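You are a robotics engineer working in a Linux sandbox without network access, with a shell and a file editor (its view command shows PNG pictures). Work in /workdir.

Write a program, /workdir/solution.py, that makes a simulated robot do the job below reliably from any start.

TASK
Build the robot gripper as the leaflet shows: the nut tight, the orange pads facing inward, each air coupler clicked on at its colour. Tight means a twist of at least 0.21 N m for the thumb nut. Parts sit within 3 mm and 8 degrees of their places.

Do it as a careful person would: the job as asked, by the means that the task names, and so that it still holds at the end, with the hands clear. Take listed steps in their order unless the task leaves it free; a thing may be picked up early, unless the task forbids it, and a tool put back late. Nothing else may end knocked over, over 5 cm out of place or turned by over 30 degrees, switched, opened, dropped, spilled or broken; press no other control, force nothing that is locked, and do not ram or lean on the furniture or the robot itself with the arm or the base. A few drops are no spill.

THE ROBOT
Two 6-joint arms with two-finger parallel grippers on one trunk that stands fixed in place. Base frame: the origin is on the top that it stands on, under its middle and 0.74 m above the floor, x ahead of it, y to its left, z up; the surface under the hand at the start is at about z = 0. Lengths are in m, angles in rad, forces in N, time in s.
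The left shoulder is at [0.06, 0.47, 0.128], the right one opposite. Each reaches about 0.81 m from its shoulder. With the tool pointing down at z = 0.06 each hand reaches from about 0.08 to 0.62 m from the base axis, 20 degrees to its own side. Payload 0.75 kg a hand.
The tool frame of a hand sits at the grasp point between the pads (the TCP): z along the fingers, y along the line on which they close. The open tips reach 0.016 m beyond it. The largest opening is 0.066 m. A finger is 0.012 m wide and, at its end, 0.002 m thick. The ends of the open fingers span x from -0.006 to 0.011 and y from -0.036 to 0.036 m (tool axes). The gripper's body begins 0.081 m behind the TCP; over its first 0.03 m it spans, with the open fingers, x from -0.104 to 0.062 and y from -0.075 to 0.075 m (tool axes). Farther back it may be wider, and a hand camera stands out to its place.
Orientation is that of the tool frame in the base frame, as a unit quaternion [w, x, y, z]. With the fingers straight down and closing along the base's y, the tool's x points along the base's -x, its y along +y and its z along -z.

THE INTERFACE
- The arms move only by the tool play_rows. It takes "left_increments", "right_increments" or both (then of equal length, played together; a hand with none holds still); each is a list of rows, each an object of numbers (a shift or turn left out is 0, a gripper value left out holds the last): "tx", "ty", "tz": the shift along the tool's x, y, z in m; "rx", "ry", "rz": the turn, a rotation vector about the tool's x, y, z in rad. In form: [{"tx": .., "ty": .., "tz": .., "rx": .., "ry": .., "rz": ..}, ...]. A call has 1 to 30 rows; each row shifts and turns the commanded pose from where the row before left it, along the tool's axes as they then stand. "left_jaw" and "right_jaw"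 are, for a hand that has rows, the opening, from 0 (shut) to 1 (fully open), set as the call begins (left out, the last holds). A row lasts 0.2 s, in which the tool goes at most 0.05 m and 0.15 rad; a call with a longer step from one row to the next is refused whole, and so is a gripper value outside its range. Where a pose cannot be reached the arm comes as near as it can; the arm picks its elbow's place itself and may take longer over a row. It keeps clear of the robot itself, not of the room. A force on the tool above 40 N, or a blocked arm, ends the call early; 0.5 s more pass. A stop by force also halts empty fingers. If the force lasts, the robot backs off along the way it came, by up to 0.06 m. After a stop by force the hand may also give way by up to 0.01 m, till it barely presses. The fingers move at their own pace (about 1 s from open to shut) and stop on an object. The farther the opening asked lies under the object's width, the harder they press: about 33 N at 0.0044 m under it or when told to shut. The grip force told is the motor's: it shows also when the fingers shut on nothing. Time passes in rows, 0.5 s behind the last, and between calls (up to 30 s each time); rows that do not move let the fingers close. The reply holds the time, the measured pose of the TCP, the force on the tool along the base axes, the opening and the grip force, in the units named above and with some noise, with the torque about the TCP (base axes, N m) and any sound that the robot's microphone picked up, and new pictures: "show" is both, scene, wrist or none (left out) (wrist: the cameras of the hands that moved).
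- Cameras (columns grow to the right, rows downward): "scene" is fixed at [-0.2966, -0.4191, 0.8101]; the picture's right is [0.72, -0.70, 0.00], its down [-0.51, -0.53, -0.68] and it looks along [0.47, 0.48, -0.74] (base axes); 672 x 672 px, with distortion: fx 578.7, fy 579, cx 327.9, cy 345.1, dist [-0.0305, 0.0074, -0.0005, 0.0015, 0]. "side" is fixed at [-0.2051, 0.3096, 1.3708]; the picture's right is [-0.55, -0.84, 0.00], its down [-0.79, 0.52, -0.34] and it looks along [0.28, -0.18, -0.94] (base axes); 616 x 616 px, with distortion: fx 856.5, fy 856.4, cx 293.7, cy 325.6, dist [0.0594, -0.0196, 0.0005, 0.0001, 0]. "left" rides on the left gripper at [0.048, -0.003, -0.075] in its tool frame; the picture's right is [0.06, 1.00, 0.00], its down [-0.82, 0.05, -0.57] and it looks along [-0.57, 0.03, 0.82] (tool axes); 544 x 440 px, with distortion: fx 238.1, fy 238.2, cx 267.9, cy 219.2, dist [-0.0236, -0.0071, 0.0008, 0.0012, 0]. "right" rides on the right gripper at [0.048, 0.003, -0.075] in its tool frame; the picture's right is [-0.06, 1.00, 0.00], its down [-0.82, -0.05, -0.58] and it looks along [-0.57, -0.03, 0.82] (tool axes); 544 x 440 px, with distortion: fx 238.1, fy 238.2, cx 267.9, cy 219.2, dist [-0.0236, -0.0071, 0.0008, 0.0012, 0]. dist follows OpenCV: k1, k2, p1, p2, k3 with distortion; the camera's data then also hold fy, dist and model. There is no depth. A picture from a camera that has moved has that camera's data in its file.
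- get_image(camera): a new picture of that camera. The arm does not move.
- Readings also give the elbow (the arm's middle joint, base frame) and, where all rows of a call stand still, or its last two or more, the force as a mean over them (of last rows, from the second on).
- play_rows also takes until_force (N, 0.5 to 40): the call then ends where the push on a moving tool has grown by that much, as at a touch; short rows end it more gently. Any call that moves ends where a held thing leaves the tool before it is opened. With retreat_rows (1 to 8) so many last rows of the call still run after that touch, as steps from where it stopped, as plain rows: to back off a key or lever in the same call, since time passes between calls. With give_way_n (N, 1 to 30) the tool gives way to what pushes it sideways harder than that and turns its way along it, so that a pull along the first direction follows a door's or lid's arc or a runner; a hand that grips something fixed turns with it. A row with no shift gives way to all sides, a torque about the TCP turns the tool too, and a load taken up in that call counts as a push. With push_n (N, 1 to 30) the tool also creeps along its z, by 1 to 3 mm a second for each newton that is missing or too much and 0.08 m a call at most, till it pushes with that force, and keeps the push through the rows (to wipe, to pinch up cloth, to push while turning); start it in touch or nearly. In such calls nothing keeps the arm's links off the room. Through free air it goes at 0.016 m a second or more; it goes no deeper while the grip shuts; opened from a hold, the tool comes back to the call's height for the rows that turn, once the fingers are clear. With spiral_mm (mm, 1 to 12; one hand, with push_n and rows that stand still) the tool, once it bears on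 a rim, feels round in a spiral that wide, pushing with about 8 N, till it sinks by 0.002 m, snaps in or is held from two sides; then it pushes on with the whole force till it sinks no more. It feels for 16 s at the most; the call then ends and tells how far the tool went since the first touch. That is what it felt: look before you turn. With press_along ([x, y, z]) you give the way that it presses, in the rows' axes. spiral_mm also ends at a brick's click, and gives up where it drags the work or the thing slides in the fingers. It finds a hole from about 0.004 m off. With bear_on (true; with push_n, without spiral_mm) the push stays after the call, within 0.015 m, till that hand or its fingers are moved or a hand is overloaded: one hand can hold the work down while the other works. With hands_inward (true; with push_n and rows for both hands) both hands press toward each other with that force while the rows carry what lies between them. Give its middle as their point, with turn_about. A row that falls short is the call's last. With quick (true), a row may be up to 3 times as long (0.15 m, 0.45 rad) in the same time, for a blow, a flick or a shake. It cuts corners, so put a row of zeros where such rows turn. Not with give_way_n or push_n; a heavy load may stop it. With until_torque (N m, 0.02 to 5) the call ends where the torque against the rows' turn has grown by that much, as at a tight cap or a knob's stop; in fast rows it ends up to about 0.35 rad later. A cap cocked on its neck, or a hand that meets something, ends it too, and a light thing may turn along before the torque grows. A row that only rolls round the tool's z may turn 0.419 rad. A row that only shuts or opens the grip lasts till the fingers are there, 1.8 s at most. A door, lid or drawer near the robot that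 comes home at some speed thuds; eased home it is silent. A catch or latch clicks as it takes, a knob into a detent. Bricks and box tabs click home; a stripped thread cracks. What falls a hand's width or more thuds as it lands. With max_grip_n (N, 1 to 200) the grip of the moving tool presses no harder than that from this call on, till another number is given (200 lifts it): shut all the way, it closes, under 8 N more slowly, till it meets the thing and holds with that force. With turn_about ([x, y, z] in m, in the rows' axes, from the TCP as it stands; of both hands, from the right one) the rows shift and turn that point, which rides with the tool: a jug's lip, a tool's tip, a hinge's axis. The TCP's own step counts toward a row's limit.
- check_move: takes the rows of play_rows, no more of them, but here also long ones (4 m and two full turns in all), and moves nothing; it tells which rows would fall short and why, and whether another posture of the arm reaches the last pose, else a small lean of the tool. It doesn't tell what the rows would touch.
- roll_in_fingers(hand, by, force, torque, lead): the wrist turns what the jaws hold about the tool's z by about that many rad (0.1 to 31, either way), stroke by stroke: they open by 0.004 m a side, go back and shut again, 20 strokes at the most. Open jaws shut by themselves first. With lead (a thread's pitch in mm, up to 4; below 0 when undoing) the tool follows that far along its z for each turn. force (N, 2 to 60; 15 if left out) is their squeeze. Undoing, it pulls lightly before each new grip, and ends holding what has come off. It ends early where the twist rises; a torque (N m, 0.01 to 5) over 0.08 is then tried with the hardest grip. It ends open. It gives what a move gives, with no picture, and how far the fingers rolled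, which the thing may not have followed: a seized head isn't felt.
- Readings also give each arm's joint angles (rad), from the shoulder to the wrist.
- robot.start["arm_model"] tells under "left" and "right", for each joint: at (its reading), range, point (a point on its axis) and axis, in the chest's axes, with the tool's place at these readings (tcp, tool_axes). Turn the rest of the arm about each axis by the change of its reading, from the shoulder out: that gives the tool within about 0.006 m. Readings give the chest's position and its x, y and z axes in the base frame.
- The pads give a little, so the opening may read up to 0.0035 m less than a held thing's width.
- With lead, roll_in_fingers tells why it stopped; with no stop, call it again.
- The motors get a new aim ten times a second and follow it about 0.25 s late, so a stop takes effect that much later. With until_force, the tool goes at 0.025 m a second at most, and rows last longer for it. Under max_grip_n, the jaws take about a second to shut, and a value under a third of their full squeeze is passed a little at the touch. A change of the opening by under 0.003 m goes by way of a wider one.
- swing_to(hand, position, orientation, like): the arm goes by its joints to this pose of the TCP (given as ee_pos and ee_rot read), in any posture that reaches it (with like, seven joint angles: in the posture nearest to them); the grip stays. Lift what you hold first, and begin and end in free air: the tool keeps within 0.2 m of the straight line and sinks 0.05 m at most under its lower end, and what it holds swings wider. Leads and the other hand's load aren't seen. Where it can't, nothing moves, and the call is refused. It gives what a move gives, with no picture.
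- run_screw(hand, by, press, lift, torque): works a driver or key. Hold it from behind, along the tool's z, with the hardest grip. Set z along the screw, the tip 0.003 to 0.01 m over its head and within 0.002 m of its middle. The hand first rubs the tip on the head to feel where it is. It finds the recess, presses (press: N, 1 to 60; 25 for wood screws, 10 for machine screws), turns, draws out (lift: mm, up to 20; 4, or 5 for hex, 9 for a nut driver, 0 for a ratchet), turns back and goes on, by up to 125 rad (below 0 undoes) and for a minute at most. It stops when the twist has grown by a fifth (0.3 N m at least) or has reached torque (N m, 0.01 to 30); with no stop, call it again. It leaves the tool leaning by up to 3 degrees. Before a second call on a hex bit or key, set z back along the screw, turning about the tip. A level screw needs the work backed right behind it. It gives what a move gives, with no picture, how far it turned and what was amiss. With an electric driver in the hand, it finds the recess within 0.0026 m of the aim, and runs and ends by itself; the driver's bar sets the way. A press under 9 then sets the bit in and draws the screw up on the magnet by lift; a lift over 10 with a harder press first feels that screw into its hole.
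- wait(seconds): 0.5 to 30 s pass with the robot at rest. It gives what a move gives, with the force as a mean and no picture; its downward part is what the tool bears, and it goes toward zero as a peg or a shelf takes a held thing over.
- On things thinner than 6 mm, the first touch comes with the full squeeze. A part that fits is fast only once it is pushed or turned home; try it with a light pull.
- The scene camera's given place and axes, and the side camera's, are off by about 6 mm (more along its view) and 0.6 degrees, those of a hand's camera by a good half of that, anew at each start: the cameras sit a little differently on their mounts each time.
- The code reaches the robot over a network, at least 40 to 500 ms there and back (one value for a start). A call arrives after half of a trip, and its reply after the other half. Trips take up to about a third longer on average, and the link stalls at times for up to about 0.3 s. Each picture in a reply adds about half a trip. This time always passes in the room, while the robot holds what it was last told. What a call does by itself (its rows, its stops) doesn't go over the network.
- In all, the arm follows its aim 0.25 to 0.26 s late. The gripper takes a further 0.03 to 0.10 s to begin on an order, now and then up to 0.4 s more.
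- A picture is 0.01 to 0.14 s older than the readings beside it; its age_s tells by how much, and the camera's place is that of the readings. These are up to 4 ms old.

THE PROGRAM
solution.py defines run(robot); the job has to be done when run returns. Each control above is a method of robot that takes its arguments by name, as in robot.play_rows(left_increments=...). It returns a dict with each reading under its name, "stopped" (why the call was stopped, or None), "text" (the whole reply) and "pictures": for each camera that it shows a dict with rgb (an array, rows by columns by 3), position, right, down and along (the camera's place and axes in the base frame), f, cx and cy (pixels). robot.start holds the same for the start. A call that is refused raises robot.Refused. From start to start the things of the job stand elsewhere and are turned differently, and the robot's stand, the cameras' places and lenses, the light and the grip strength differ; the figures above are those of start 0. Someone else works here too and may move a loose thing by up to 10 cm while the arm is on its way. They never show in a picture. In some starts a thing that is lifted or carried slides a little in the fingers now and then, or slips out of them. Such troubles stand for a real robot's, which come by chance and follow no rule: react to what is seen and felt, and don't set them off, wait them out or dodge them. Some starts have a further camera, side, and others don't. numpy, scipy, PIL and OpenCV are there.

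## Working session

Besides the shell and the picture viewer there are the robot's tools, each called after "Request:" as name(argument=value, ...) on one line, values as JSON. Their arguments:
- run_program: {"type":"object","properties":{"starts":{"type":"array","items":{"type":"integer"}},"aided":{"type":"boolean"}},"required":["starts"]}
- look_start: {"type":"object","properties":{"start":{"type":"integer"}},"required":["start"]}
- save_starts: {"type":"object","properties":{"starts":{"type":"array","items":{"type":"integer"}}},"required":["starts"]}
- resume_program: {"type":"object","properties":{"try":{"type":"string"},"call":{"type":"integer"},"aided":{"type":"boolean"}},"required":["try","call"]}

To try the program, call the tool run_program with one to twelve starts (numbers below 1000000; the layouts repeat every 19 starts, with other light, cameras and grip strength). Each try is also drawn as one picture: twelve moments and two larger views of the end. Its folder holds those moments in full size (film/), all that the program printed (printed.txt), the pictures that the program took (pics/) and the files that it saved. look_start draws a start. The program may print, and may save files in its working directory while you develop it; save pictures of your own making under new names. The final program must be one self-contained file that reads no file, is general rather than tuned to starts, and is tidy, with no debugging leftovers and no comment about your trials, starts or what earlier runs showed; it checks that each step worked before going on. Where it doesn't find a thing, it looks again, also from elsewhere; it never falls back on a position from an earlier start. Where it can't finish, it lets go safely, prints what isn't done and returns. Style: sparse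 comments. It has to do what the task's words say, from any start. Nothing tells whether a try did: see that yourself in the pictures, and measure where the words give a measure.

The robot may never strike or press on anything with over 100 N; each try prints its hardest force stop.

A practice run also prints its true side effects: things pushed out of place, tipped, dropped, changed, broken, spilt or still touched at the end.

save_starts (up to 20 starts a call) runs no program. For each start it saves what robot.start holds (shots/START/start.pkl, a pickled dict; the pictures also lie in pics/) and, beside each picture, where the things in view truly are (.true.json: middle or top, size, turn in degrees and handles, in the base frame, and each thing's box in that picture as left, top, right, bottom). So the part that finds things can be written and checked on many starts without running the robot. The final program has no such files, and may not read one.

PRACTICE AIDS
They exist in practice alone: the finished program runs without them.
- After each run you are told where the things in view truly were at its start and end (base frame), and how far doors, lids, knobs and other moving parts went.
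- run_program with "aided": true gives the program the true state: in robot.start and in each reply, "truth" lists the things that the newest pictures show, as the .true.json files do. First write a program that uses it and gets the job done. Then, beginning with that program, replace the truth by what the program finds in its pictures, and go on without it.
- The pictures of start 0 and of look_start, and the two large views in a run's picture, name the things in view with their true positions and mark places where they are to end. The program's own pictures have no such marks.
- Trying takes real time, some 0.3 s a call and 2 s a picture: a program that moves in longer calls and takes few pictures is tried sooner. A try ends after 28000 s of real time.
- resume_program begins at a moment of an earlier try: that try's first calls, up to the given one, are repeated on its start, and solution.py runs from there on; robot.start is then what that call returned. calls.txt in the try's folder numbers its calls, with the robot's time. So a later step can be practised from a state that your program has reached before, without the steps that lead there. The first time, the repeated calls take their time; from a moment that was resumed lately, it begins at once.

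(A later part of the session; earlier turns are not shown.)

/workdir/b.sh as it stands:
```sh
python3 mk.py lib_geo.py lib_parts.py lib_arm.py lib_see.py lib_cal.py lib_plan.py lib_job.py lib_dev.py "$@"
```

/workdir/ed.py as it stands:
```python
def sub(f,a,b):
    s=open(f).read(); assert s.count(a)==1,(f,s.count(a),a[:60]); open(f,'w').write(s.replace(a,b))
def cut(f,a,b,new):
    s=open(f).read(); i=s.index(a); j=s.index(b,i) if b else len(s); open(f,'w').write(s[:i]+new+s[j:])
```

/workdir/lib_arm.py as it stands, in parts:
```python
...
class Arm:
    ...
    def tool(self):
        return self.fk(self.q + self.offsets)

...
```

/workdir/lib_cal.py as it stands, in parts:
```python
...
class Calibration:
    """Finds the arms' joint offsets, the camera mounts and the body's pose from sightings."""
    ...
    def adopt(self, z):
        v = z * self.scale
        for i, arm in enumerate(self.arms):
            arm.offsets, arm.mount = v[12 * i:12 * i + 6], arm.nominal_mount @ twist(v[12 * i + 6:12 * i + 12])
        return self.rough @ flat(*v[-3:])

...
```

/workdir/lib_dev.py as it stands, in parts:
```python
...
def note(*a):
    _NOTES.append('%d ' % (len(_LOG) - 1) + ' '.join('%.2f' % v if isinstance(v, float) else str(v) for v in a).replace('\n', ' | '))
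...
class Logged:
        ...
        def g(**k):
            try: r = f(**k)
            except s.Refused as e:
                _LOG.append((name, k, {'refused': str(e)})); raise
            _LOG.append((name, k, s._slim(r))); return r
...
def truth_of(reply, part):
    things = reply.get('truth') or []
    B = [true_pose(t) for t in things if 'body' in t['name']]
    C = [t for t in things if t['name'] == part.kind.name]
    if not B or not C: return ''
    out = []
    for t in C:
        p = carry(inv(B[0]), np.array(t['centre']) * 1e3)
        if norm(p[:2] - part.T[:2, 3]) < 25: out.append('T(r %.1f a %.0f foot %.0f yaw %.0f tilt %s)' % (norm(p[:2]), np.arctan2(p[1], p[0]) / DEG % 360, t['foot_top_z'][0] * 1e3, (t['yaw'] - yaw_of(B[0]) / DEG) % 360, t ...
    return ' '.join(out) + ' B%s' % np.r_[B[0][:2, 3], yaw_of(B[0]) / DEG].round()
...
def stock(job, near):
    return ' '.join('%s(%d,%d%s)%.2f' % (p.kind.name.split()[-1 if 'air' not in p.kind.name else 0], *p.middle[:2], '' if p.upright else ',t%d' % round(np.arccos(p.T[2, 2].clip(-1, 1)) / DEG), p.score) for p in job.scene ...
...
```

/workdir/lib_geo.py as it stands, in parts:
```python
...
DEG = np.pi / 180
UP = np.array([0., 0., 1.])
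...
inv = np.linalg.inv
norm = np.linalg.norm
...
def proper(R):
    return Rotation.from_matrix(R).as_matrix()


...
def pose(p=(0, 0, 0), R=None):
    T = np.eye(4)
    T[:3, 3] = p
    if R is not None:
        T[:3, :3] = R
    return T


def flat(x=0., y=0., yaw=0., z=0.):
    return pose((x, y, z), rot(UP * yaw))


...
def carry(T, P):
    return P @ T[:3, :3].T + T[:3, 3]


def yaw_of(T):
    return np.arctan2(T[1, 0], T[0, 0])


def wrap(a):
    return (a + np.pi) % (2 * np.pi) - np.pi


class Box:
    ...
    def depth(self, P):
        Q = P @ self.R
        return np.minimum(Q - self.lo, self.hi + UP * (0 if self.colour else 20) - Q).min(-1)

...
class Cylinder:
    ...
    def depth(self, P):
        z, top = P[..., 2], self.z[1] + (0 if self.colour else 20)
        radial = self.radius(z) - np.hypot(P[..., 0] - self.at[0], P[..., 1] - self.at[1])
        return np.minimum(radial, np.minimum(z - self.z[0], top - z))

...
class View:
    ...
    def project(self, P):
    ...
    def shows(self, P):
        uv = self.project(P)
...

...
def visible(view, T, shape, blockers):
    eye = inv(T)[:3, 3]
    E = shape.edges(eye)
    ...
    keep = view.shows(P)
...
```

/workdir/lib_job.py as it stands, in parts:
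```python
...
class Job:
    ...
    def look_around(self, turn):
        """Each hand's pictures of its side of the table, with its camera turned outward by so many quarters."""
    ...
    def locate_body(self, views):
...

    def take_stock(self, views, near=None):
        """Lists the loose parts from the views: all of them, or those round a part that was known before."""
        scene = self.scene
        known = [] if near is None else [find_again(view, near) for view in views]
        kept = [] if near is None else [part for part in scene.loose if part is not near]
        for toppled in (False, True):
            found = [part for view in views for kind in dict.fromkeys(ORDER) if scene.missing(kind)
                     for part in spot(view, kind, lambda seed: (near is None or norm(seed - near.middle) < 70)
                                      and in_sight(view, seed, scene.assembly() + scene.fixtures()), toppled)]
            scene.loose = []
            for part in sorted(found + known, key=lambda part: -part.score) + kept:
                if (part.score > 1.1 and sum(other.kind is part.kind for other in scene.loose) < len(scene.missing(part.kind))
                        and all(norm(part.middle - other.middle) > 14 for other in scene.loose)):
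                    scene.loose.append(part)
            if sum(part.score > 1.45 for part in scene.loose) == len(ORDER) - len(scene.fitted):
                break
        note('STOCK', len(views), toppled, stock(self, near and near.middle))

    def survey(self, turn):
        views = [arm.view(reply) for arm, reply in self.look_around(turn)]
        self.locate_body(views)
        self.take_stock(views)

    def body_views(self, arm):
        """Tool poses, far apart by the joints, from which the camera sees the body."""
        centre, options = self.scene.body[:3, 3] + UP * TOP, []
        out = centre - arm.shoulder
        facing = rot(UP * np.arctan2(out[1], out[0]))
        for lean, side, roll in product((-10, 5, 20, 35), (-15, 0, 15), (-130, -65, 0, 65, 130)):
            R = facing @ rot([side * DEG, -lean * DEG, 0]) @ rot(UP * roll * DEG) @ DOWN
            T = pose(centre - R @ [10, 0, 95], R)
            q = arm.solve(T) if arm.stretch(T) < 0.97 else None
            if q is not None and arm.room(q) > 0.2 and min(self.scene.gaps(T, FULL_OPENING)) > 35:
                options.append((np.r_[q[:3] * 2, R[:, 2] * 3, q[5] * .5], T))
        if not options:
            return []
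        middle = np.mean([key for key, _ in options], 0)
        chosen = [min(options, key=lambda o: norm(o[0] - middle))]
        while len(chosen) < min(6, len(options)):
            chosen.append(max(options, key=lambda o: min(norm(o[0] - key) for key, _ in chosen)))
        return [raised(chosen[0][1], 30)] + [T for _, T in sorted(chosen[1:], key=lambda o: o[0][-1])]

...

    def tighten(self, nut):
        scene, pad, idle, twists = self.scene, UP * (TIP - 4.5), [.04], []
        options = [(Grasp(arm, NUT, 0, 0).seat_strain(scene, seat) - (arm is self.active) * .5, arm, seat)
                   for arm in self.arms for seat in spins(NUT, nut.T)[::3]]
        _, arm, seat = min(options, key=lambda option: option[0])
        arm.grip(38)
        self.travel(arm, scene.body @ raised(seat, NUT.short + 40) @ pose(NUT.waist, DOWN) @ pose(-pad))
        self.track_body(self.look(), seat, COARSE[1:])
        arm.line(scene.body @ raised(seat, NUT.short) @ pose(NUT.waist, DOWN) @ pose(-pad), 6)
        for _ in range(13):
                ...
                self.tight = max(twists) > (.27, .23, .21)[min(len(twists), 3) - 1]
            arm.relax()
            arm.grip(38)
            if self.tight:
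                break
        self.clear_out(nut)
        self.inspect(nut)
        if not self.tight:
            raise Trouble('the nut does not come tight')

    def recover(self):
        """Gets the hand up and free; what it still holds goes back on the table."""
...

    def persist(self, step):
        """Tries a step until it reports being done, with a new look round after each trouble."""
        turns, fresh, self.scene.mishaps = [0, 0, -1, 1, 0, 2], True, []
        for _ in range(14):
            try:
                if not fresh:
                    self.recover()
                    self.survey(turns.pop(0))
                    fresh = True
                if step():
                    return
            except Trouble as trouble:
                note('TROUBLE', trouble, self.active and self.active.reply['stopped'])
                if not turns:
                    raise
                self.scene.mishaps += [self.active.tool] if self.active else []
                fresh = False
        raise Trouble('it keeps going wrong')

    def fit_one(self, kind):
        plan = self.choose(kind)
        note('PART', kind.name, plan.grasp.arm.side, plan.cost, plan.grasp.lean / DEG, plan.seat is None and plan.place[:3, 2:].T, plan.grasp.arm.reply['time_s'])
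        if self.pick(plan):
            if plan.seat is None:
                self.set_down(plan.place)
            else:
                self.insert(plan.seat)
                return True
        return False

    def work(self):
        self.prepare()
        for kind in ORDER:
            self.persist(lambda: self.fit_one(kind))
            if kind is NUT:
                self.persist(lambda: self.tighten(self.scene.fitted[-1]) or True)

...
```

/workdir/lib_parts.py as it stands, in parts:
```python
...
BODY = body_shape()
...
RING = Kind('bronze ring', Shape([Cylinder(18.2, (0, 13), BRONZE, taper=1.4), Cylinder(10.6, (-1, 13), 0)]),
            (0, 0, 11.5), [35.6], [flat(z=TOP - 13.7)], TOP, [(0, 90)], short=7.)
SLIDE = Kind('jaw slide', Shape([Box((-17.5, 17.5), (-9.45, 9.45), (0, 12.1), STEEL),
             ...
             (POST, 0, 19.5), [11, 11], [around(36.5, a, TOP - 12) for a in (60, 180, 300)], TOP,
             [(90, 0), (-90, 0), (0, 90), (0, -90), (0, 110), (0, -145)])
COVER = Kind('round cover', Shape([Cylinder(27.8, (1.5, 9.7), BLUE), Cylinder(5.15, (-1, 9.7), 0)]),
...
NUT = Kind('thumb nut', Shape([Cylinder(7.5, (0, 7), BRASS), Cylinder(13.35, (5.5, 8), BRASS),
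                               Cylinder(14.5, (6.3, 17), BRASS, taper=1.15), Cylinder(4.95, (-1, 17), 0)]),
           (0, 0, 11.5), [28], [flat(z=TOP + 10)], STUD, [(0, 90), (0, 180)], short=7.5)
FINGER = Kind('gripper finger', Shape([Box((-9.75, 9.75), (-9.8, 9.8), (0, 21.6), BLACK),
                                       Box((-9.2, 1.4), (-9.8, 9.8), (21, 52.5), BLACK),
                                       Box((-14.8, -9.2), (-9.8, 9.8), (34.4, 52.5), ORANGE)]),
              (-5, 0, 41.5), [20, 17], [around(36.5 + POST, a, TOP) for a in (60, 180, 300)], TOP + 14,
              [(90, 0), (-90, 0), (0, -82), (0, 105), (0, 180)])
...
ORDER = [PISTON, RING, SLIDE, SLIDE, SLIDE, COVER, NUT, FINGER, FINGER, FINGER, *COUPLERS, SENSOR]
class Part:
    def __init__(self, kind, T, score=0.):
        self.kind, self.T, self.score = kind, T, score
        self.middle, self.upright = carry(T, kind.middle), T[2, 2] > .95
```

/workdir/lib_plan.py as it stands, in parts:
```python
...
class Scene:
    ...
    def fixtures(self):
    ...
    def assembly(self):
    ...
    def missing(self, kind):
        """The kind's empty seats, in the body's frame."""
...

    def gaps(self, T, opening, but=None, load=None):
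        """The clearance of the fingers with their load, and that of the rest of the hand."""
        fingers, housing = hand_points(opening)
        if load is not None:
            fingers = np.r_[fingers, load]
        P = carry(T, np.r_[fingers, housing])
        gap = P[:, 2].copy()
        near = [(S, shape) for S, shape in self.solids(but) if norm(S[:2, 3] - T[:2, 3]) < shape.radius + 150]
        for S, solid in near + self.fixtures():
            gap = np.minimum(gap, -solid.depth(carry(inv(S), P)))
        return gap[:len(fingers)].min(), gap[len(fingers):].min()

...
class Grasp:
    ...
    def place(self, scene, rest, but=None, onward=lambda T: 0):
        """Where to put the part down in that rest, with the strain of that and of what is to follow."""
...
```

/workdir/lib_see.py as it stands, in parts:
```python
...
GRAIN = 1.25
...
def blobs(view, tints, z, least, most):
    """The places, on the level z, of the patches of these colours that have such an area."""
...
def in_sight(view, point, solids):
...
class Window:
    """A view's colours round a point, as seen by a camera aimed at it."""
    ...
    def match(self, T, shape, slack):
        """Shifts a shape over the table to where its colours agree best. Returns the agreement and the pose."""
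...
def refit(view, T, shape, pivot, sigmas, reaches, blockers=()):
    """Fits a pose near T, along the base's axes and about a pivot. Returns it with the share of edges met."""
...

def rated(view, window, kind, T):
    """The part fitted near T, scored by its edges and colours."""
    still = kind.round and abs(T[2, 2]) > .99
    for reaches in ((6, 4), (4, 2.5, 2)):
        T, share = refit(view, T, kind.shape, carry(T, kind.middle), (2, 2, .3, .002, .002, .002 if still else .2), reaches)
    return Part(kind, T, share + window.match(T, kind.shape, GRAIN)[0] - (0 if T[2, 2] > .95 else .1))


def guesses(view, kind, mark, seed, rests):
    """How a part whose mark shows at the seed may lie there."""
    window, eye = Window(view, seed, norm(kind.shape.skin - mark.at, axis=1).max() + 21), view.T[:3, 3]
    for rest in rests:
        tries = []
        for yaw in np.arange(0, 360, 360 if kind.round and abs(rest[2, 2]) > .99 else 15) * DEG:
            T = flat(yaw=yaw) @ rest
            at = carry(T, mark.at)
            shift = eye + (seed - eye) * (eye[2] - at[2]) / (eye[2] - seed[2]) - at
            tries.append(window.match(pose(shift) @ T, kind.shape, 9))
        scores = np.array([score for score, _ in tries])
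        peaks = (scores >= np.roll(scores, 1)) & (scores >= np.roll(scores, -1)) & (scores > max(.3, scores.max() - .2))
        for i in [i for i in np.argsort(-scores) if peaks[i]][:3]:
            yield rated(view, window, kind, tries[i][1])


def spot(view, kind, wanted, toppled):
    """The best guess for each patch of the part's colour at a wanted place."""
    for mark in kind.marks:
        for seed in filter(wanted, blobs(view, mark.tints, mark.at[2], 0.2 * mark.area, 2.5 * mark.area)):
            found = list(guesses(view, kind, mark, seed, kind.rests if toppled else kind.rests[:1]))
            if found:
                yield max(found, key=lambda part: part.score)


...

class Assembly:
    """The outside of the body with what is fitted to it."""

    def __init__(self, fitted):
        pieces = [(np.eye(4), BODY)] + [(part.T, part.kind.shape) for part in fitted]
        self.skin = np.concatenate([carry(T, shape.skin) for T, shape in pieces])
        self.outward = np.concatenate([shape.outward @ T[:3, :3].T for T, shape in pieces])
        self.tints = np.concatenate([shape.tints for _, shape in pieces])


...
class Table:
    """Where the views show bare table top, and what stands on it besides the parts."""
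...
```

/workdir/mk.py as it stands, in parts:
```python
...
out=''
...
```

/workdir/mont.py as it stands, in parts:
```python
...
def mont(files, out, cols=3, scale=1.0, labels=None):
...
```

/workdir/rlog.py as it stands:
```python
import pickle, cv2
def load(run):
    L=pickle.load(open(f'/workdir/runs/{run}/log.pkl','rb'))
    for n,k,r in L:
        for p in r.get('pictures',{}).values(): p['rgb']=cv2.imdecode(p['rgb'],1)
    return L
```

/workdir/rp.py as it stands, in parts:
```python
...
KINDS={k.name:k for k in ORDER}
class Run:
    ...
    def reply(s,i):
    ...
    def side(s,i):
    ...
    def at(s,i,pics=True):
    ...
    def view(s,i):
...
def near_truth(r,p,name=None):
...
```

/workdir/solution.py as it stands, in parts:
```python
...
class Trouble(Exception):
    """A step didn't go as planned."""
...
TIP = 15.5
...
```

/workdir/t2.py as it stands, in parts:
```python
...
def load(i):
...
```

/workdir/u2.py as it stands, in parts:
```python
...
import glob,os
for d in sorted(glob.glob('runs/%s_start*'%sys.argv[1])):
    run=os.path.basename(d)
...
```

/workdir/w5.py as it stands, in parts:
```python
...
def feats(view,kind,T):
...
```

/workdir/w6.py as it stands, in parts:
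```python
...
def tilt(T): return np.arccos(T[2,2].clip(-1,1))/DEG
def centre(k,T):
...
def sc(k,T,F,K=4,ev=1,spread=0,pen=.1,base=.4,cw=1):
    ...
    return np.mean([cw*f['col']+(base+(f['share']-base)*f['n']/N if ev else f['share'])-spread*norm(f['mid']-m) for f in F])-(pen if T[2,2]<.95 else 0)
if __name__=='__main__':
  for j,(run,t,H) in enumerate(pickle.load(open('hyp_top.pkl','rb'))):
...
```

```bash
cd /workdir && cat > w8.py <<'E'
from w6 import *
exec(open('w7.py').read().split('for kw')[0])
for run,t,H in C:
    k=KINDS[t['name']]; c=np.array(t['centre'])*1e3
    if 'coup' in k.name or 'nut' in k.name:
        S=sorted([(sc(k,T,F,ev=1,pen=0,spread=.03),round(tilt(T)),norm(centre(k,T)-c)) for T,s,F in H],reverse=True)[:3]
        print(run[4:],k.name[:5],t['tilt'],c[:2],' '.join('%.2f t%d d%d |'%s for s in S))
E
python3 w8.py
```

```text
start22 thumb 180 [ 120. -154.] 1.73 t180 d2 | 1.62 t0 d2 | 1.13 t90 d6 |
start22 thumb 180 [ 152. -275.] 1.66 t180 d2 | 1.55 t0 d1 | 1.05 t90 d6 |
start19 thumb 0 [339. -16.] 1.66 t0 d6 | 1.59 t180 d10 | 1.59 t180 d8 |
start19 blue  0 [ 286. -234.] 1.87 t0 d7 | 0.93 t90 d21 | 0.90 t90 d23 |
start19 red a 0 [ 388. -281.] 1.88 t0 d9 | 0.86 t90 d17 | 0.83 t90 d9 |
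start21 thumb 0 [510. 284.] 1.63 t0 d2 | 1.61 t180 d6 | 1.61 t180 d6 |
start21 blue  0 [ 203. -168.] 1.79 t0 d1 | 0.73 t90 d16 | 0.71 t90 d13 |
start21 red a 0 [ 308. -295.] 1.85 t0 d2 | 0.80 t90 d12 | 0.73 t90 d9 |
start23 thumb 0 [218. 189.] 1.58 t0 d5 | 1.44 t180 d7 | 1.22 t180 d11 |
start23 blue  0 [ 263. -195.] 1.79 t0 d5 | 0.88 t90 d24 | 0.76 t90 d18 |
start23 red a 0 [ 167. -228.] 1.66 t0 d6 | 0.15 t90 d28 | 0.10 t90 d20 |
start25 thumb 0 [378. 318.] 1.59 t0 d0 | 1.53 t180 d4 | 0.99 t90 d8 |
start25 blue  0 [ 194. -263.] 1.62 t0 d4 | 0.76 t90 d9 | 0.73 t90 d17 |
start25 red a 0 [ 309. -254.] 1.63 t0 d2 | 0.76 t90 d14 | 0.70 t90 d18 |
start28 thumb 0 [460. 422.] 1.57 t0 d2 | 1.57 t0 d4 | 1.51 t180 d11 |
start28 blue  0 [189.  35.] 1.67 t0 d2 | 0.80 t90 d11 | 0.74 t90 d14 |
start28 red a 0 [ 277. -287.] 1.77 t0 d2 | 0.79 t90 d17 | 0.77 t90 d14 |
start12 thumb 0 [312. 148.] 1.53 t0 d3 | 1.40 t180 d7 | 0.98 t180 d4 |
start12 blue  0 [152. -62.] 1.82 t0 d2 | 0.69 t90 d19 | 0.64 t90 d12 |
start12 red a 0 [ 267. -197.] 1.82 t0 d3 | 0.81 t90 d19 | 0.65 t90 d12 |
start5 thumb 0 [253. 241.] 1.68 t0 d5 | 1.61 t180 d3 | 1.16 t90 d8 |
start5 blue  0 [ 293. -245.] 1.82 t0 d1 | 0.66 t90 d14 | 0.60 t90 d12 |
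start5 red a 0 [  51. -206.] 1.75 t0 d2 | 0.80 t90 d11 |
```

```bash
cd /workdir && cat > w9.py <<'E'
from rp import *
exec(open('w5.py').read().split('def same')[0].split('import glob,os,time')[1])
N=len(NUT.shape.corners)*.55
def both(v,c):
    o=[]
    for rest in (NUT.rests[0],NUT.rests[2]):
        T=flat(*c[:2])@rest; T=Window(v,carry(T,NUT.middle),70).match(T,NUT.shape,9)[1]
        f=feats(v,NUT,T); o.append((f['col'],f['share'],f['n'],f['col']+.4+(f['share']-.4)*f['n']/N))
    return ' | '.join('%.2f %.2f %d = %.2f'%x for x in o)+'  %.2f'%(o[0][3]-o[1][3])
R=Run('014_start22')
for i in (331,332,547,548,284,285):
    a=R.at(i); v=a.view(a.reply); t=near_truth(a.reply,a.tool[:3,3],NUT.name); print(i,t['tilt'],both(v,np.array(t['centre'])*1e3))
for run,i,kind,t,pic,T,cov in pickle.load(open('hov_013.pkl','rb')):
    if kind==NUT.name:
        v=View(pic); v.T=T; v.covered=cov; print(run,t['tilt'],both(v,np.array(t['centre'])*1e3))
E
python3 w9.py
```

```text
331 180 0.88 0.58 141 = 1.46 | 0.89 0.66 204 = 1.65  -0.20
332 180 0.89 0.49 138 = 1.38 | 0.95 0.64 206 = 1.69  -0.32
547 180 0.93 0.49 141 = 1.42 | 0.96 0.63 204 = 1.69  -0.27
548 180 0.88 0.48 138 = 1.36 | 0.95 0.64 207 = 1.69  -0.33
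284 0 0.97 0.70 141 = 1.66 | 0.97 0.49 206 = 1.50  0.16
285 0 0.97 0.57 138 = 1.52 | 0.95 0.40 206 = 1.36  0.17
013_start1 0 0.97 0.54 140 = 1.50 | 0.96 0.38 205 = 1.33  0.18
013_start13 0 0.98 0.86 140 = 1.82 | 0.96 0.50 206 = 1.51  0.32
013_start15 0 0.96 0.59 141 = 1.54 | 0.97 0.36 194 = 1.31  0.22
013_start16 0 0.96 0.51 140 = 1.47 | 0.97 0.23 205 = 1.13  0.34
013_start18 0 0.98 0.75 140 = 1.73 | 0.98 0.45 204 = 1.45  0.27
013_start2 0 0.96 0.81 140 = 1.75 | 0.94 0.54 205 = 1.54  0.21
013_start4 0 0.95 0.77 140 = 1.71 | 0.97 0.55 204 = 1.58  0.12
013_start5 0 0.98 0.70 141 = 1.68 | 0.98 0.49 204 = 1.50  0.18
013_start7 0 0.97 0.47 141 = 1.43 | 0.96 0.28 205 = 1.20  0.24
013_start8 0 0.97 0.39 140 = 1.36 | 0.98 0.24 203 = 1.16  0.21
013_start9 0 0.97 0.52 140 = 1.48 | 0.97 0.30 205 = 1.22  0.26
```

```bash
cd /workdir && cat > p5.py <<'E'
from ed import *
cut('lib_see.py','def rated(','def guesses','''def rated(view, window, kind, T):
    """The part fitted near T, scored by its colours and by how many of its edges are met and missed."""
    still = kind.round and abs(T[2, 2]) > .99
    for reaches in ((6, 4), (4, 2.5, 2)):
        T, share = refit(view, T, kind.shape, carry(T, kind.middle), (2, 2, .3, .002, .002, .002 if still else .2), reaches)
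    showing = len(visible(view, inv(view.T) @ T, kind.shape, [])) / (.55 * len(kind.shape.corners))
    return Part(kind, T, window.match(T, kind.shape, GRAIN)[0] + (share - .4) * showing + (.4 if T[2, 2] > .95 else .35))


def sought(view, kind, T, slack):
    window = Window(view, carry(T, kind.middle), 70)
    return rated(view, window, kind, window.match(T, kind.shape, slack)[1])


''')
cut('lib_see.py','def spot(','class Assembly','''def confirmed(views, part, solids):
    """The part as scored by the nearest views that show it, and by how well they agree."""
    views = [view for view in sorted(views, key=lambda view: norm(view.T[:3, 3] - part.middle))
             if view.shows(carry(inv(view.T) @ part.T, part.kind.shape.skin[::5])).mean() > .7
             and in_sight(view, part.middle, solids)]
    if len(views) < 2:
        return part
    found = [sought(view, part.kind, part.T, 3) for view in views[:4]]
    middle = np.mean([one.middle for one in found], 0)
    return Part(part.kind, max(found, key=lambda one: one.score).T,
                np.mean([one.score - .03 * norm(one.middle - middle) for one in found]))


def spot(views, kind, rests, wanted, solids):
    """The ways in which a part may lie at the patches of its colour, of those at a wanted place."""
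    found = [part for view in views for mark in kind.marks
             for seed in blobs(view, mark.tints, mark.at[2], 0.2 * mark.area, 2.5 * mark.area)
             if wanted(seed) and in_sight(view, seed, solids) for part in guesses(view, kind, mark, seed, rests)]
    distinct = []
    for part in sorted(found, key=lambda part: -part.score):
        rivals = [other for other in distinct if norm(other.middle - part.middle) < 25]
        if part.score > 1 and len(rivals) < 10 and not any(map(part.equals, rivals)):
            distinct.append(part)
    return [confirmed(views, part, solids) for part in distinct]


def find_again(view, part):
    """The part near where it is thought to lie, or upside down there, with some credit for that."""
    poses = [part.T] + [flat(*part.middle[:2]) @ rest for rest in part.kind.rests if rest[2, 2] * part.T[2, 2] < -.95]
    again = max((sought(view, part.kind, T, 9) for T in poses), key=lambda found: found.score)
    again.score += .2
    return again


''')
sub('lib_parts.py',"""T[2, 2] > .95
""","""T[2, 2] > .95

    def equals(self, other):
        turn = norm((self.T - other.T)[:3, :3], axis=0)
        return norm(self.middle - other.middle) < 6 and turn[2] < .35 and (self.kind.round or turn[0] < .35)

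    def overlaps(self, other):
        depths = other.kind.shape.depth(carry(inv(other.T) @ self.T, self.kind.shape.skin))
        return norm(self.middle - other.middle) < 12 or np.mean(depths > -1) > .25
""")
sub('lib_parts.py',"[(90, 0), (-90, 0), (0, 90), (0, -90), (0, 110), (0, -145)]","[(90, 0), (-90, 0), (106, 0), (-106, 0), (0, 90), (0, -90), (0, 110), (0, -145)]")
sub('lib_parts.py',"TOP, [(0, 90)], short=7.)","TOP, [(0, 90), (0, 180)], short=7.)")
cut('lib_job.py','    def take_stock','    def survey','''    def take_stock(self, views, near=None):
        """Lists the loose parts from the views: all of them, or those round a part that was known before."""
        def wanted(seed):
            return (near is None or norm(seed - near.middle) < 70) and all(norm(seed - p.middle) > 16 for p in sure)

        scene, sure = self.scene, []
        found = [] if near is None else [find_again(view, near) for view in views]
        kept = [] if near is None else [part for part in scene.loose if part is not near]
        for toppled in (False, True):
            for kind in dict.fromkeys(ORDER):
                if sum(part.kind is kind for part in sure) < len(scene.missing(kind)):
                    rests = kind.rests[1:] if toppled else kind.rests[:1]
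                    found += spot(views, kind, rests, wanted, scene.assembly() + scene.fixtures())
            scene.loose = []
            for part in sorted(found, key=lambda part: -part.score) + kept:
                if (part.score > 1.1 and not any(map(part.overlaps, scene.loose))
                        and sum(other.kind is part.kind for other in scene.loose) < len(scene.missing(part.kind))):
                    scene.loose.append(part)
            sure = [part for part in scene.loose if part.score > 1.45]
        note('STOCK', len(views), len(sure), stock(self, near and near.middle))

''')
E
python3 p5.py; sh b.sh; cat > u4.py <<'E'
"""hover views: find_again and free search"""
from rp import *
import time
res={}; t0=time.time()
for f in sys.argv[1:]:
  for run,i,kind,t,pic,T,cov in pickle.load(open(f,'rb')):
    v=View(pic); v.T=T; v.covered=cov; k=KINDS[kind]; c=np.array(t['centre'])*1e3
    if t['tilt']>5: continue
    G=spot([v],k,k.rests,lambda seed:norm(seed[:2]-c[:2])<25,[])
    def right(g): return g.upright and norm(g.middle[:2]-c[:2])<12 and (k.round or abs(wrap(yaw_of(g.T)-t['yaw']*DEG))<.35)
    a=max([g.score for g in G if right(g)],default=0); b=max([g.score for g in G if not right(g) and g.upright],default=0); d=max([g.score for g in G if not g.upright],default=0)
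    S=flat(*c[:2],t['yaw']*DEG+.03)@flat(2.5 if k is FINGER else 0); e=find_again(v,Part(k,S)); 
    f=find_again(v,Part(k,pose((25,-25,0))@S)).score
    res.setdefault(kind,[]).append((a,a-b,a-d,e.score*right(e),-f))
    if a<1.3 or a-max(b,d)<.05 or e.score*right(e)<1.3: print(run,i,kind,'%.2f %.2f %.2f again %.2f'%(a,b,d,e.score),right(e))
for k,v in res.items(): print(k,len(v),np.percentile(v,[0,50],axis=0).T.round(2).tolist())
print(time.time()-t0)
E
cat > w10.py <<'E'
"""replay all surveys of runs with take_stock; compare with truth"""
from rp import *
import time,rp
def tilt(T): return np.arccos(T[2,2].clip(-1,1))/DEG
def centre(k,T):
    P=k.shape.corners[:,0]; return carry(T,(P.min(0)+P.max(0))/2)
for run in sys.argv[2:]:
    R=Run(run); job=Job(R.robot); cal=[n for n in R.notes if ' CAL ' in n]; Calibration(job.arms,np.eye(4)).adopt(np.array(eval(cal[-1].split(' CAL ')[1]))); A={a.side:a for a in job.arms}
    groups=[];cur=[];fitted=[]
    for n in R.notes:
        if ' SURVEY ' in n: cur.append(int(n.split()[0]))
        if ' BODY ' in n and cur: groups.append(cur); cur=[]
    for gi,idx in enumerate(groups[:int(sys.argv[1])]):
        T={}
        for i in idx:
            for t in R.L[i][2].get('truth') or []:
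                if 'centre' in t: T[t['name'],tuple(np.round(t['centre'],2))]=t
        P=[t for t in T.values() if t['name'] in KINDS]
        if gi and (not any(t['tilt']>5 for t in P) or any(t['foot_top_z'][0]>.015 for t in P)): continue
        views=[A[R.side(i)].view(R.reply(i)) for i in idx]; t0=time.process_time()
        job.scene.table=job.scene.table or Table(views); job.locate_body(views); job.take_stock(views); out=[]
        for t in P:
            c=np.array(t['centre'])*1e3; k=KINDS[t['name']]
            p=min([p for p in job.scene.loose if p.kind is k],key=lambda p:norm(p.middle-c),default=None)
            ok=p and norm(centre(k,p.T)-c)<14 and abs(tilt(p.T)-t['tilt'])<10 and (k.round or abs(wrap(yaw_of(p.T)-t['yaw']*DEG))<.35)
            if not ok: out.append('MISS %s t%d->%s'%(k.name[-6:],t['tilt'],p and 't%d d%d %.2f'%(tilt(p.T),norm(centre(k,p.T)-c),p.score)))
            elif t['tilt']>5: out.append('%s t%d %.2f'%(k.name[-6:],t['tilt'],p.score))
        print(run[4:],idx[0],len(job.scene.loose),'min %.2f'%min(p.score for p in job.scene.loose),'%ds'%(time.process_time()-t0),*out,flush=True)
E
(python3 u4.py hov_013.pkl > o1.txt 2>&1; python3 w10.py 5 014_start19 014_start20 014_start21 014_start22 >> o1.txt 2>&1) & python3 w10.py 5 014_start23 014_start24 014_start25 014_start26 014_start27 014_start28 014_start29 014_start30 > o2.txt 2>&1; wait; cat o1.txt o2.txt | cut -c1-170
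```

```text
Still running in the background as job /tmp/bash_jobs.1000/44eff946a727 (pid 6495).
```

```bash
cd /workdir && cat o1.txt o2.txt | cut -c1-150
```

```text
013_start15 490 jaw slide 1.53 1.36 1.49 again 1.72 True
013_start5 103 bronze ring 1.57 0.00 1.57 again 1.77 False
piston 14 [[1.46, 1.63], [1.46, 1.63], [0.29, 0.39], [1.66, 1.84], [-0.57, -0.45]]
bronze ring 15 [[1.34, 1.76], [1.34, 1.76], [-0.01, 0.39], [0.0, 1.96], [-0.43, -0.33]]
jaw slide 55 [[1.44, 1.71], [0.07, 0.23], [0.04, 0.3], [1.65, 1.91], [-1.16, -0.25]]
round cover 12 [[1.86, 1.92], [1.86, 1.92], [1.86, 1.92], [2.07, 2.12], [-0.69, -0.61]]
thumb nut 11 [[1.37, 1.54], [1.37, 1.54], [0.17, 0.27], [1.57, 1.74], [-0.52, -0.29]]
gripper finger 34 [[1.47, 1.57], [1.47, 1.57], [0.3, 1.54], [1.66, 1.75], [-0.89, -0.36]]
red air coupler 11 [[1.56, 1.65], [1.56, 1.65], [1.56, 1.65], [1.76, 1.88], [-0.55, -0.25]]
blue air coupler 11 [[1.42, 1.76], [1.42, 1.76], [0.65, 1.76], [1.61, 1.95], [-0.55, -0.15]]
jaw sensor 19 [[1.45, 1.65], [1.45, 1.65], [1.45, 1.65], [1.64, 1.85], [-0.6, 0.01]]
154.79139947891235
start19 5 13 min 1.52 36s
start19 126 13 min 1.52 35s sensor t90 1.76
start19 174 13 min 1.35 63s finger t82 1.35 sensor t90 1.86
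start19 263 13 min 1.51 29s sensor t90 1.80
start20 5 13 min 1.32 28s MISS mb nut t0->t179 d4 1.32
start21 5 13 min 1.58 22s
start22 5 13 min 1.52 22s
start22 78 13 min 1.54 26s sensor t90 1.62
start22 130 13 min 1.54 37s  slide t106 1.66 sensor t90 1.56
start22 171 13 min 1.52 39s  slide t106 1.65 sensor t90 1.58
start22 221 13 min 1.54 33s  slide t106 1.66 sensor t90 1.57
start23 5 13 min 1.30 74s
start23 176 13 min 1.39 90s sensor t90 1.39
start24 5 13 min 1.61 36s
start24 179 13 min 1.64 33s sensor t90 1.64
start25 5 13 min 1.53 25s
start25 81 13 min 1.51 54s finger t82 1.59
start25 155 13 min 1.50 47s finger t105 1.50
start26 5 13 min 1.57 19s
start26 83 13 min 1.54 21s sensor t90 1.54
start26 124 12 min 1.49 24s MISS  slide t0->t0 d206 1.75 sensor t90 1.49
start26 163 12 min 1.55 26s MISS  slide t0->t0 d206 1.75 sensor t90 1.55
start26 202 13 min 1.31 35s sensor t90 1.49
start27 5 13 min 1.58 21s
start27 78 13 min 1.59 23s sensor t90 1.60
start27 128 13 min 1.60 23s sensor t90 1.61
start27 180 13 min 1.59 23s sensor t90 1.66
start28 5 13 min 1.40 26s
start28 82 13 min 1.43 42s sensor t90 1.60
start28 130 13 min 1.41 88s finger t82 1.62 sensor t90 1.62
start28 187 13 min 1.44 93s finger t82 1.63 sensor t90 1.62
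start28 244 13 min 1.46 78s finger t82 1.62 sensor t90 1.72
start29 5 13 min 1.42 82s
start29 80 13 min 1.43 92s finger t82 1.53
start30 5 13 min 1.46 42s
```

```bash
cd /workdir && grep -E "DROP|TROUBLE" runs/014_start26/notes.txt | cut -c1-170 | head -5; grep -A3 "PART bronze" runs/013_start13/notes.txt | cut -c1-60;  grep -A3 "PART bronze" runs/014_start26/notes.txt | cut -c1-60; python3 - <<'E'
import pickle
L=pickle.load(open('/workdir/runs/014_start26/log.pkl','rb'))
for i in range(120,142):
    r=L[i][2]
    if r.get('pictures'): print(i,[ (round(t['centre'][0]*1e3),round(t['centre'][1]*1e3),t['tilt']) for t in r['truth'] if 'slide' in t['name']],end='; ')
E
```

```text
79 DROP jaw sensor [ 301.16 -239.74   95.72] None sensor(285,-225,6 y31 t90)
119 TROUBLE it is no longer there None
159 TROUBLE the arm was stopped stopped (left hand): the force on the tool passed its limit at 44 N (the readings are from after the stop); the commanded pose is now the 
198 TROUBLE the arm was stopped stopped (left hand): the force on the tool passed its limit at 40 N (the readings are from after the stop); the commanded pose is now the 
248 DROP jaw slide [250.6  270.79 123.87] None slide(79,-55,13 y-171 t0) slide(101,351,13 y6 t0) slide(257,306,13 y-141 t0)
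92 PART bronze ring left 3.68 0.00 False 163.90
96 STOCK 1 False ring(191,176)1.65
97   seen 1.65 [-0.69 -0.21 -0.12] 0.68 [ 0.25  0.09 -0.21  
102   grip 34.70 [ 0.07  0.07 -0.82]
362 PART bronze ring left 3.46 0.00 False 745.30
366 STOCK 1 False ring(283,198)1.86
367   seen 1.86 [-0.43 -0.65 -0.62] 0.59 [ 0.35 -0.01  0.14 
371   grip 34.60 [-0.61 -0.12 -0.16]
124 [(79, -55, 0), (101, 351, 0), (-18, 183, 0)]; 126 [(79, -55, 0), (101, 351, 0), (-18, 183, 0)]; 128 [(79, -55, 0), (101, 351, 0), (-18, 183, 0)]; 130 [(79, -55, 0), (101, 351, 0), (-18, 183, 0)]; 132 [(79, -55, 0), (101, 351, 0), (-18, 183, 0)]; 134 [(79, -55, 0), (101, 351, 0), (-18, 183, 0)]; 136 [(79, -55, 0), (101, 351, 0), (-18, 183, 0)]; 138 [(79, -55, 0), (101, 351, 0), (-18, 183, 0)]; 
```

```bash
cd /workdir && python3 w4.py 013_start5:ring:103,104 013_start13:ring:96,97,102 014_start26:ring:366,367,371 && cp v/a.png v/b.png && cat > w11.py <<'E'
"""perch cases"""
from rp import *
import glob,os
from dev import mont
def cases(pat='014'):
    for d in sorted(glob.glob('runs/%s_start*'%pat)):
        run=os.path.basename(d); N=open(d+'/notes.txt').read().split('\n'); cur=[]; R=None
        for n in N:
            if ' PERCH ' in n: cur.append(int(n.split()[0])); kind=[k for k in KINDS if k in n][0]
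            if ' FITTED ' in n:
                if R is None:
                    R=Run(run); cal=[x for x in R.notes if ' CAL ' in x]; Calibration(R.arms,np.eye(4)).adopt(np.array(eval(cal[-1].split(' CAL ')[1])))
                fitted,body=eval(n.split(' FITTED ')[1].replace('] [[','],[[') if not n.split(' FITTED ')[1].startswith('[] ') else '[],'+n.split(' FITTED [] ')[1])
                body=np.array(body); body[:3,:3]=proper(body[:3,:3]); fitted=[Part(KINDS[a],pose(np.array(T)[:3,3],proper(np.array(T)[:3,:3]))) for a,T in fitted]
                C=[t for t in R.L[cur[0]][2]['truth'] if t['name']==kind and norm(np.array(t['centre'][:2])*1e3-body[:2,3])<75 and t['centre'][2]>.03]
                C=[t for t in C if all(p.kind.name!=kind or norm((body@p.T)[:2,3]-np.array(t['centre'][:2])*1e3)>8 or t['tilt']>5 for p in fitted)]
                if C: yield run,R,cur,KINDS[kind],fitted,body,C[0]
                cur=[]
if __name__=='__main__':
    ims=[];lab=[];out=[]
    for run,R,cur,kind,fitted,body,t in cases():
        V=[]
        for i in cur:
            a=R.at(i); v=a.view(a.reply); V.append((i,R.L[i][2]['pictures'][a.side],v.T,cv2.imencode('.png',v.covered)[1]))
            if len(V) in (1,3):
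                P=carry(inv(v.T),carry(body,UP*60)); u,w=v.project(P); h=int(150*238/P[2]); im=cv2.getRectSubPix(a.reply['pictures'][a.side]['rgb'],(h,h),(float(u),float(w)))
                ims.append(cv2.resize(im[...,::-1],(300,300),interpolation=cv2.INTER_CUBIC)); lab.append('%d %s t%d z%s'%(len(out),kind.name[-6:],t['tilt'],(np.array(t['foot_top_z'])*1e3).round()))
        out.append((run,kind.name,[(p.kind.name,p.T) for p in fitted],body,t,V))
    pickle.dump(out,open('perch.pkl','wb')); mont(ims,'v/a.png',6,1,lab)
E
python3 w11.py; grep -c FITTED runs/014_*/notes.txt | tr '\n' ' ' | sed 's/runs.014_//g; s/.notes.txt//g'
```

```text
start19:2 start20:1 start21:1 start22:0 start23:2 start24:1 start25:1 start26:1 start27:1 start28:4 start29:1 start30:1 Traceback (most recent call last):
  File "/workdir/w11.py", line 21, in <module>
    for run,R,cur,kind,fitted,body,t in cases():
                                        ~~~~~^^
  File "/workdir/w11.py", line 15, in cases
    C=[t for t in R.L[cur[0]][2]['truth'] if t['name']==kind and norm(np.array(t['centre'][:2])*1e3-body[:2,3])<75 and t['centre'][2]>.03]
                      ~~~^^^
IndexError: list index out of range
```

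View /workdir/v/b.png

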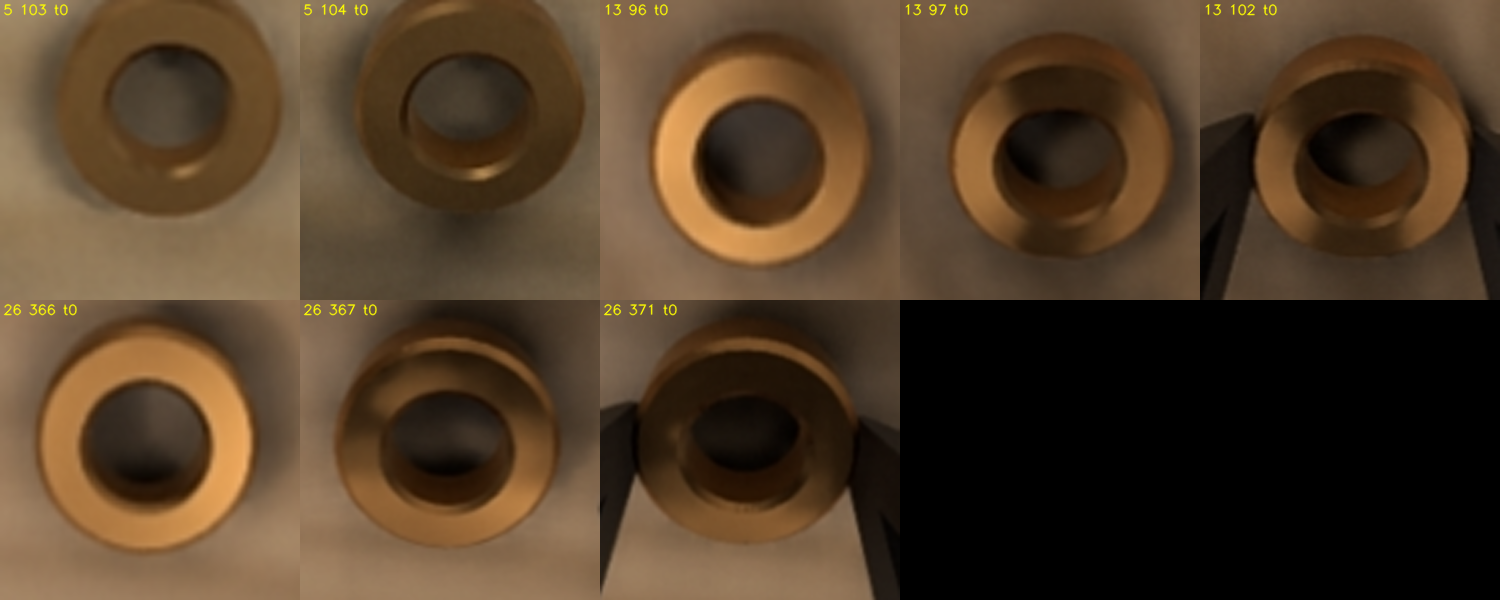

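View /workdir/v/a.png

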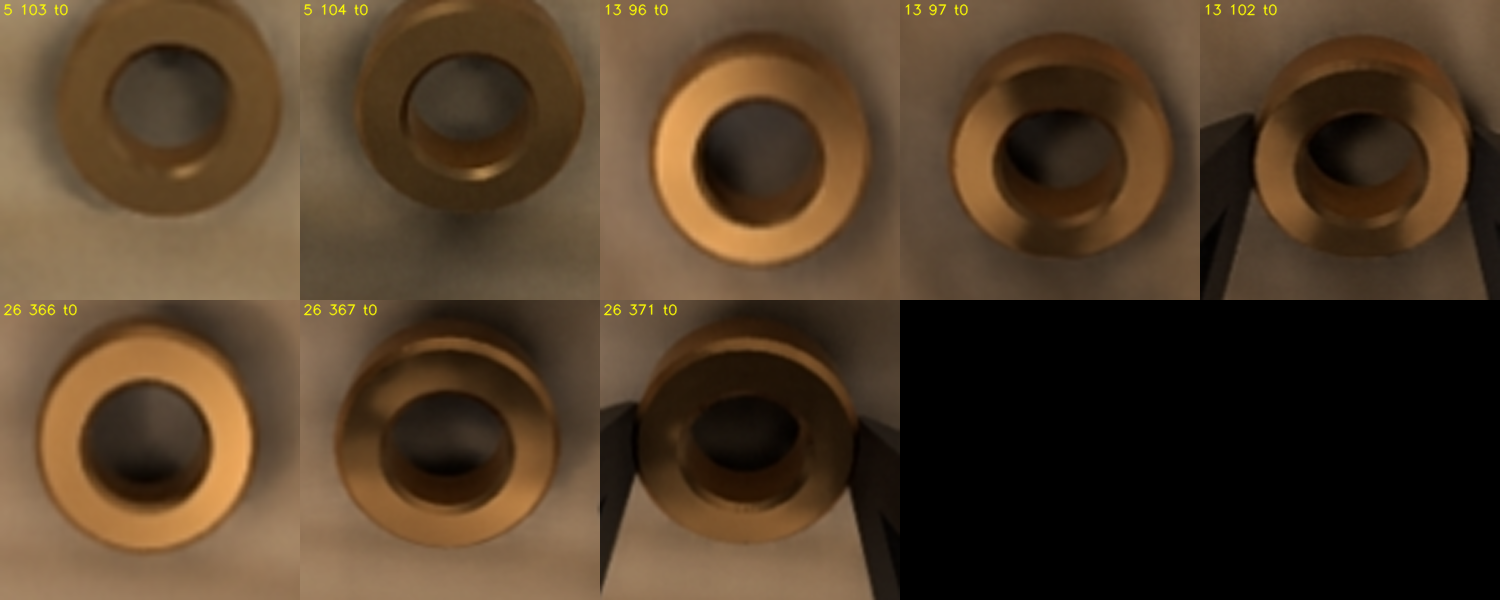

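```bash
cd /workdir && python3 - <<'E'
from ed import *
sub('lib_parts.py',"TOP, [(0, 90), (0, 180)], short=7.)","TOP, [(0, 90)], short=7.)")
sub('w11.py',"if ' FITTED ' in n:","if ' FITTED ' in n and cur:")
E
sh b.sh; python3 w11.py
```

```text
(no output)
```

View /workdir/v/a.png

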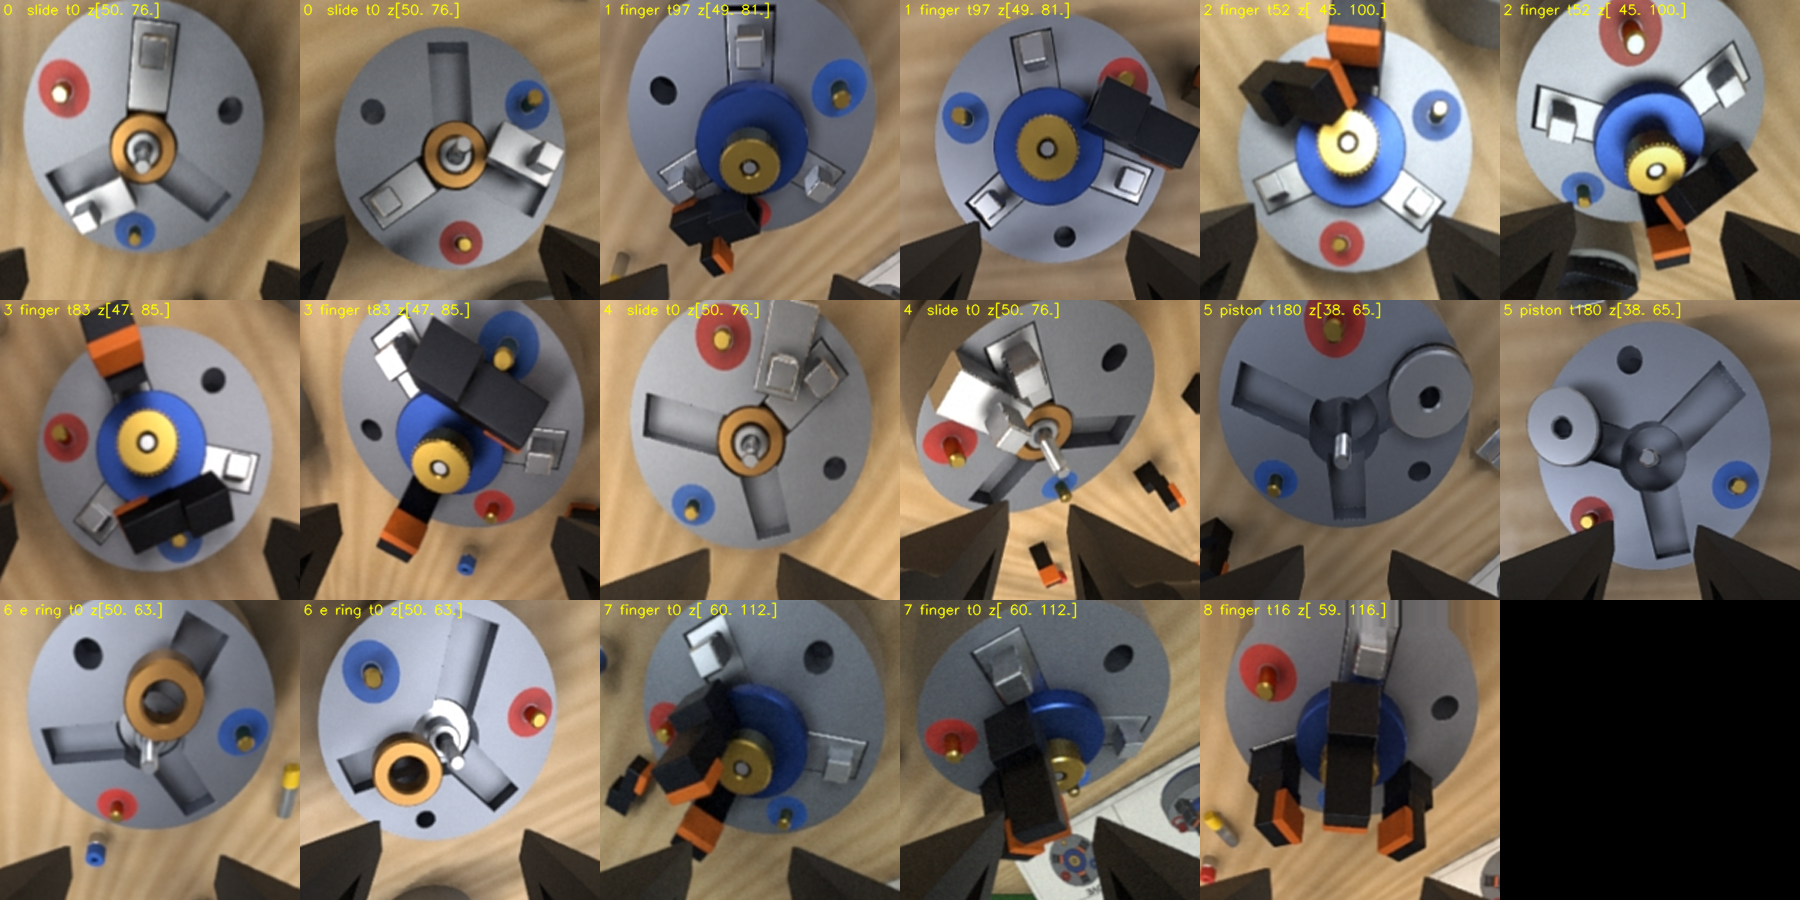

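```bash
cd /workdir && cat > p6.py <<'E'
from ed import *
cut('lib_job.py','    def survey','    def body_views','''    def survey(self, kind):
        """Looks over the table, and from further sides while a part of this kind is not accounted for."""
        views = []
        for turn in (0, 1, -1, 2):
            views += [arm.view(reply) for arm, reply in self.look_around(turn)]
            try:
                self.locate_body(views)
            except Trouble:
                continue
            self.take_stock(views)
            if not self.scene.lacks(kind):
                return

''')
sub('lib_plan.py',"    def gaps(self,",'''    def lacks(self, kind):
        return sum(part.kind is kind for part in self.loose) < len(self.missing(kind))

    def gaps(self,''')
cut('lib_job.py','    def persist','    def fit_one','''    def persist(self, kind, step):
        """Tries a step until it reports being done, with a new look round after each trouble."""
        troubles, fresh, self.scene.mishaps = 0, True, []
        for _ in range(20):
            try:
                if not fresh:
                    self.recover()
                    self.survey(kind)
                    fresh = True
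                if step(kind):
                    return
            except Trouble as trouble:
                note('TROUBLE', trouble, self.active and self.active.reply['stopped'])
                troubles, fresh = troubles + 1 + self.scene.lacks(kind) * isinstance(trouble, Lost), False
                if troubles > 7:
                    raise
                self.scene.mishaps += [self.active.tool] if self.active else []
        raise Trouble('it keeps going wrong')

'''.replace(" + self.scene.lacks(kind) * isinstance(trouble, Lost)",""))
sub('lib_job.py',"""            self.persist(lambda: self.fit_one(kind))
            if kind is NUT:
                self.persist(lambda: self.tighten(self.scene.fitted[-1]) or True)""","""            self.persist(kind, self.fit_one)
            if kind is NUT:
                self.persist(kind, self.tighten)""")
sub('lib_job.py',"""    def tighten(self, nut):
        scene, pad, idle, twists = self.scene, UP * (TIP - 4.5), [.04], []""","""    def tighten(self, kind):
        scene, nut, pad, idle, twists = self.scene, self.scene.fitted[-1], UP * (TIP - 4.5), [.04], []""")
sub('lib_job.py',"""            raise Trouble('the nut does not come tight')
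""","""            raise Trouble('the nut does not come tight')
        return True
""")
E
python3 p6.py; sh b.sh; python3 -c "exec(open('solution.py').read())"
```

```text
(no output)
```

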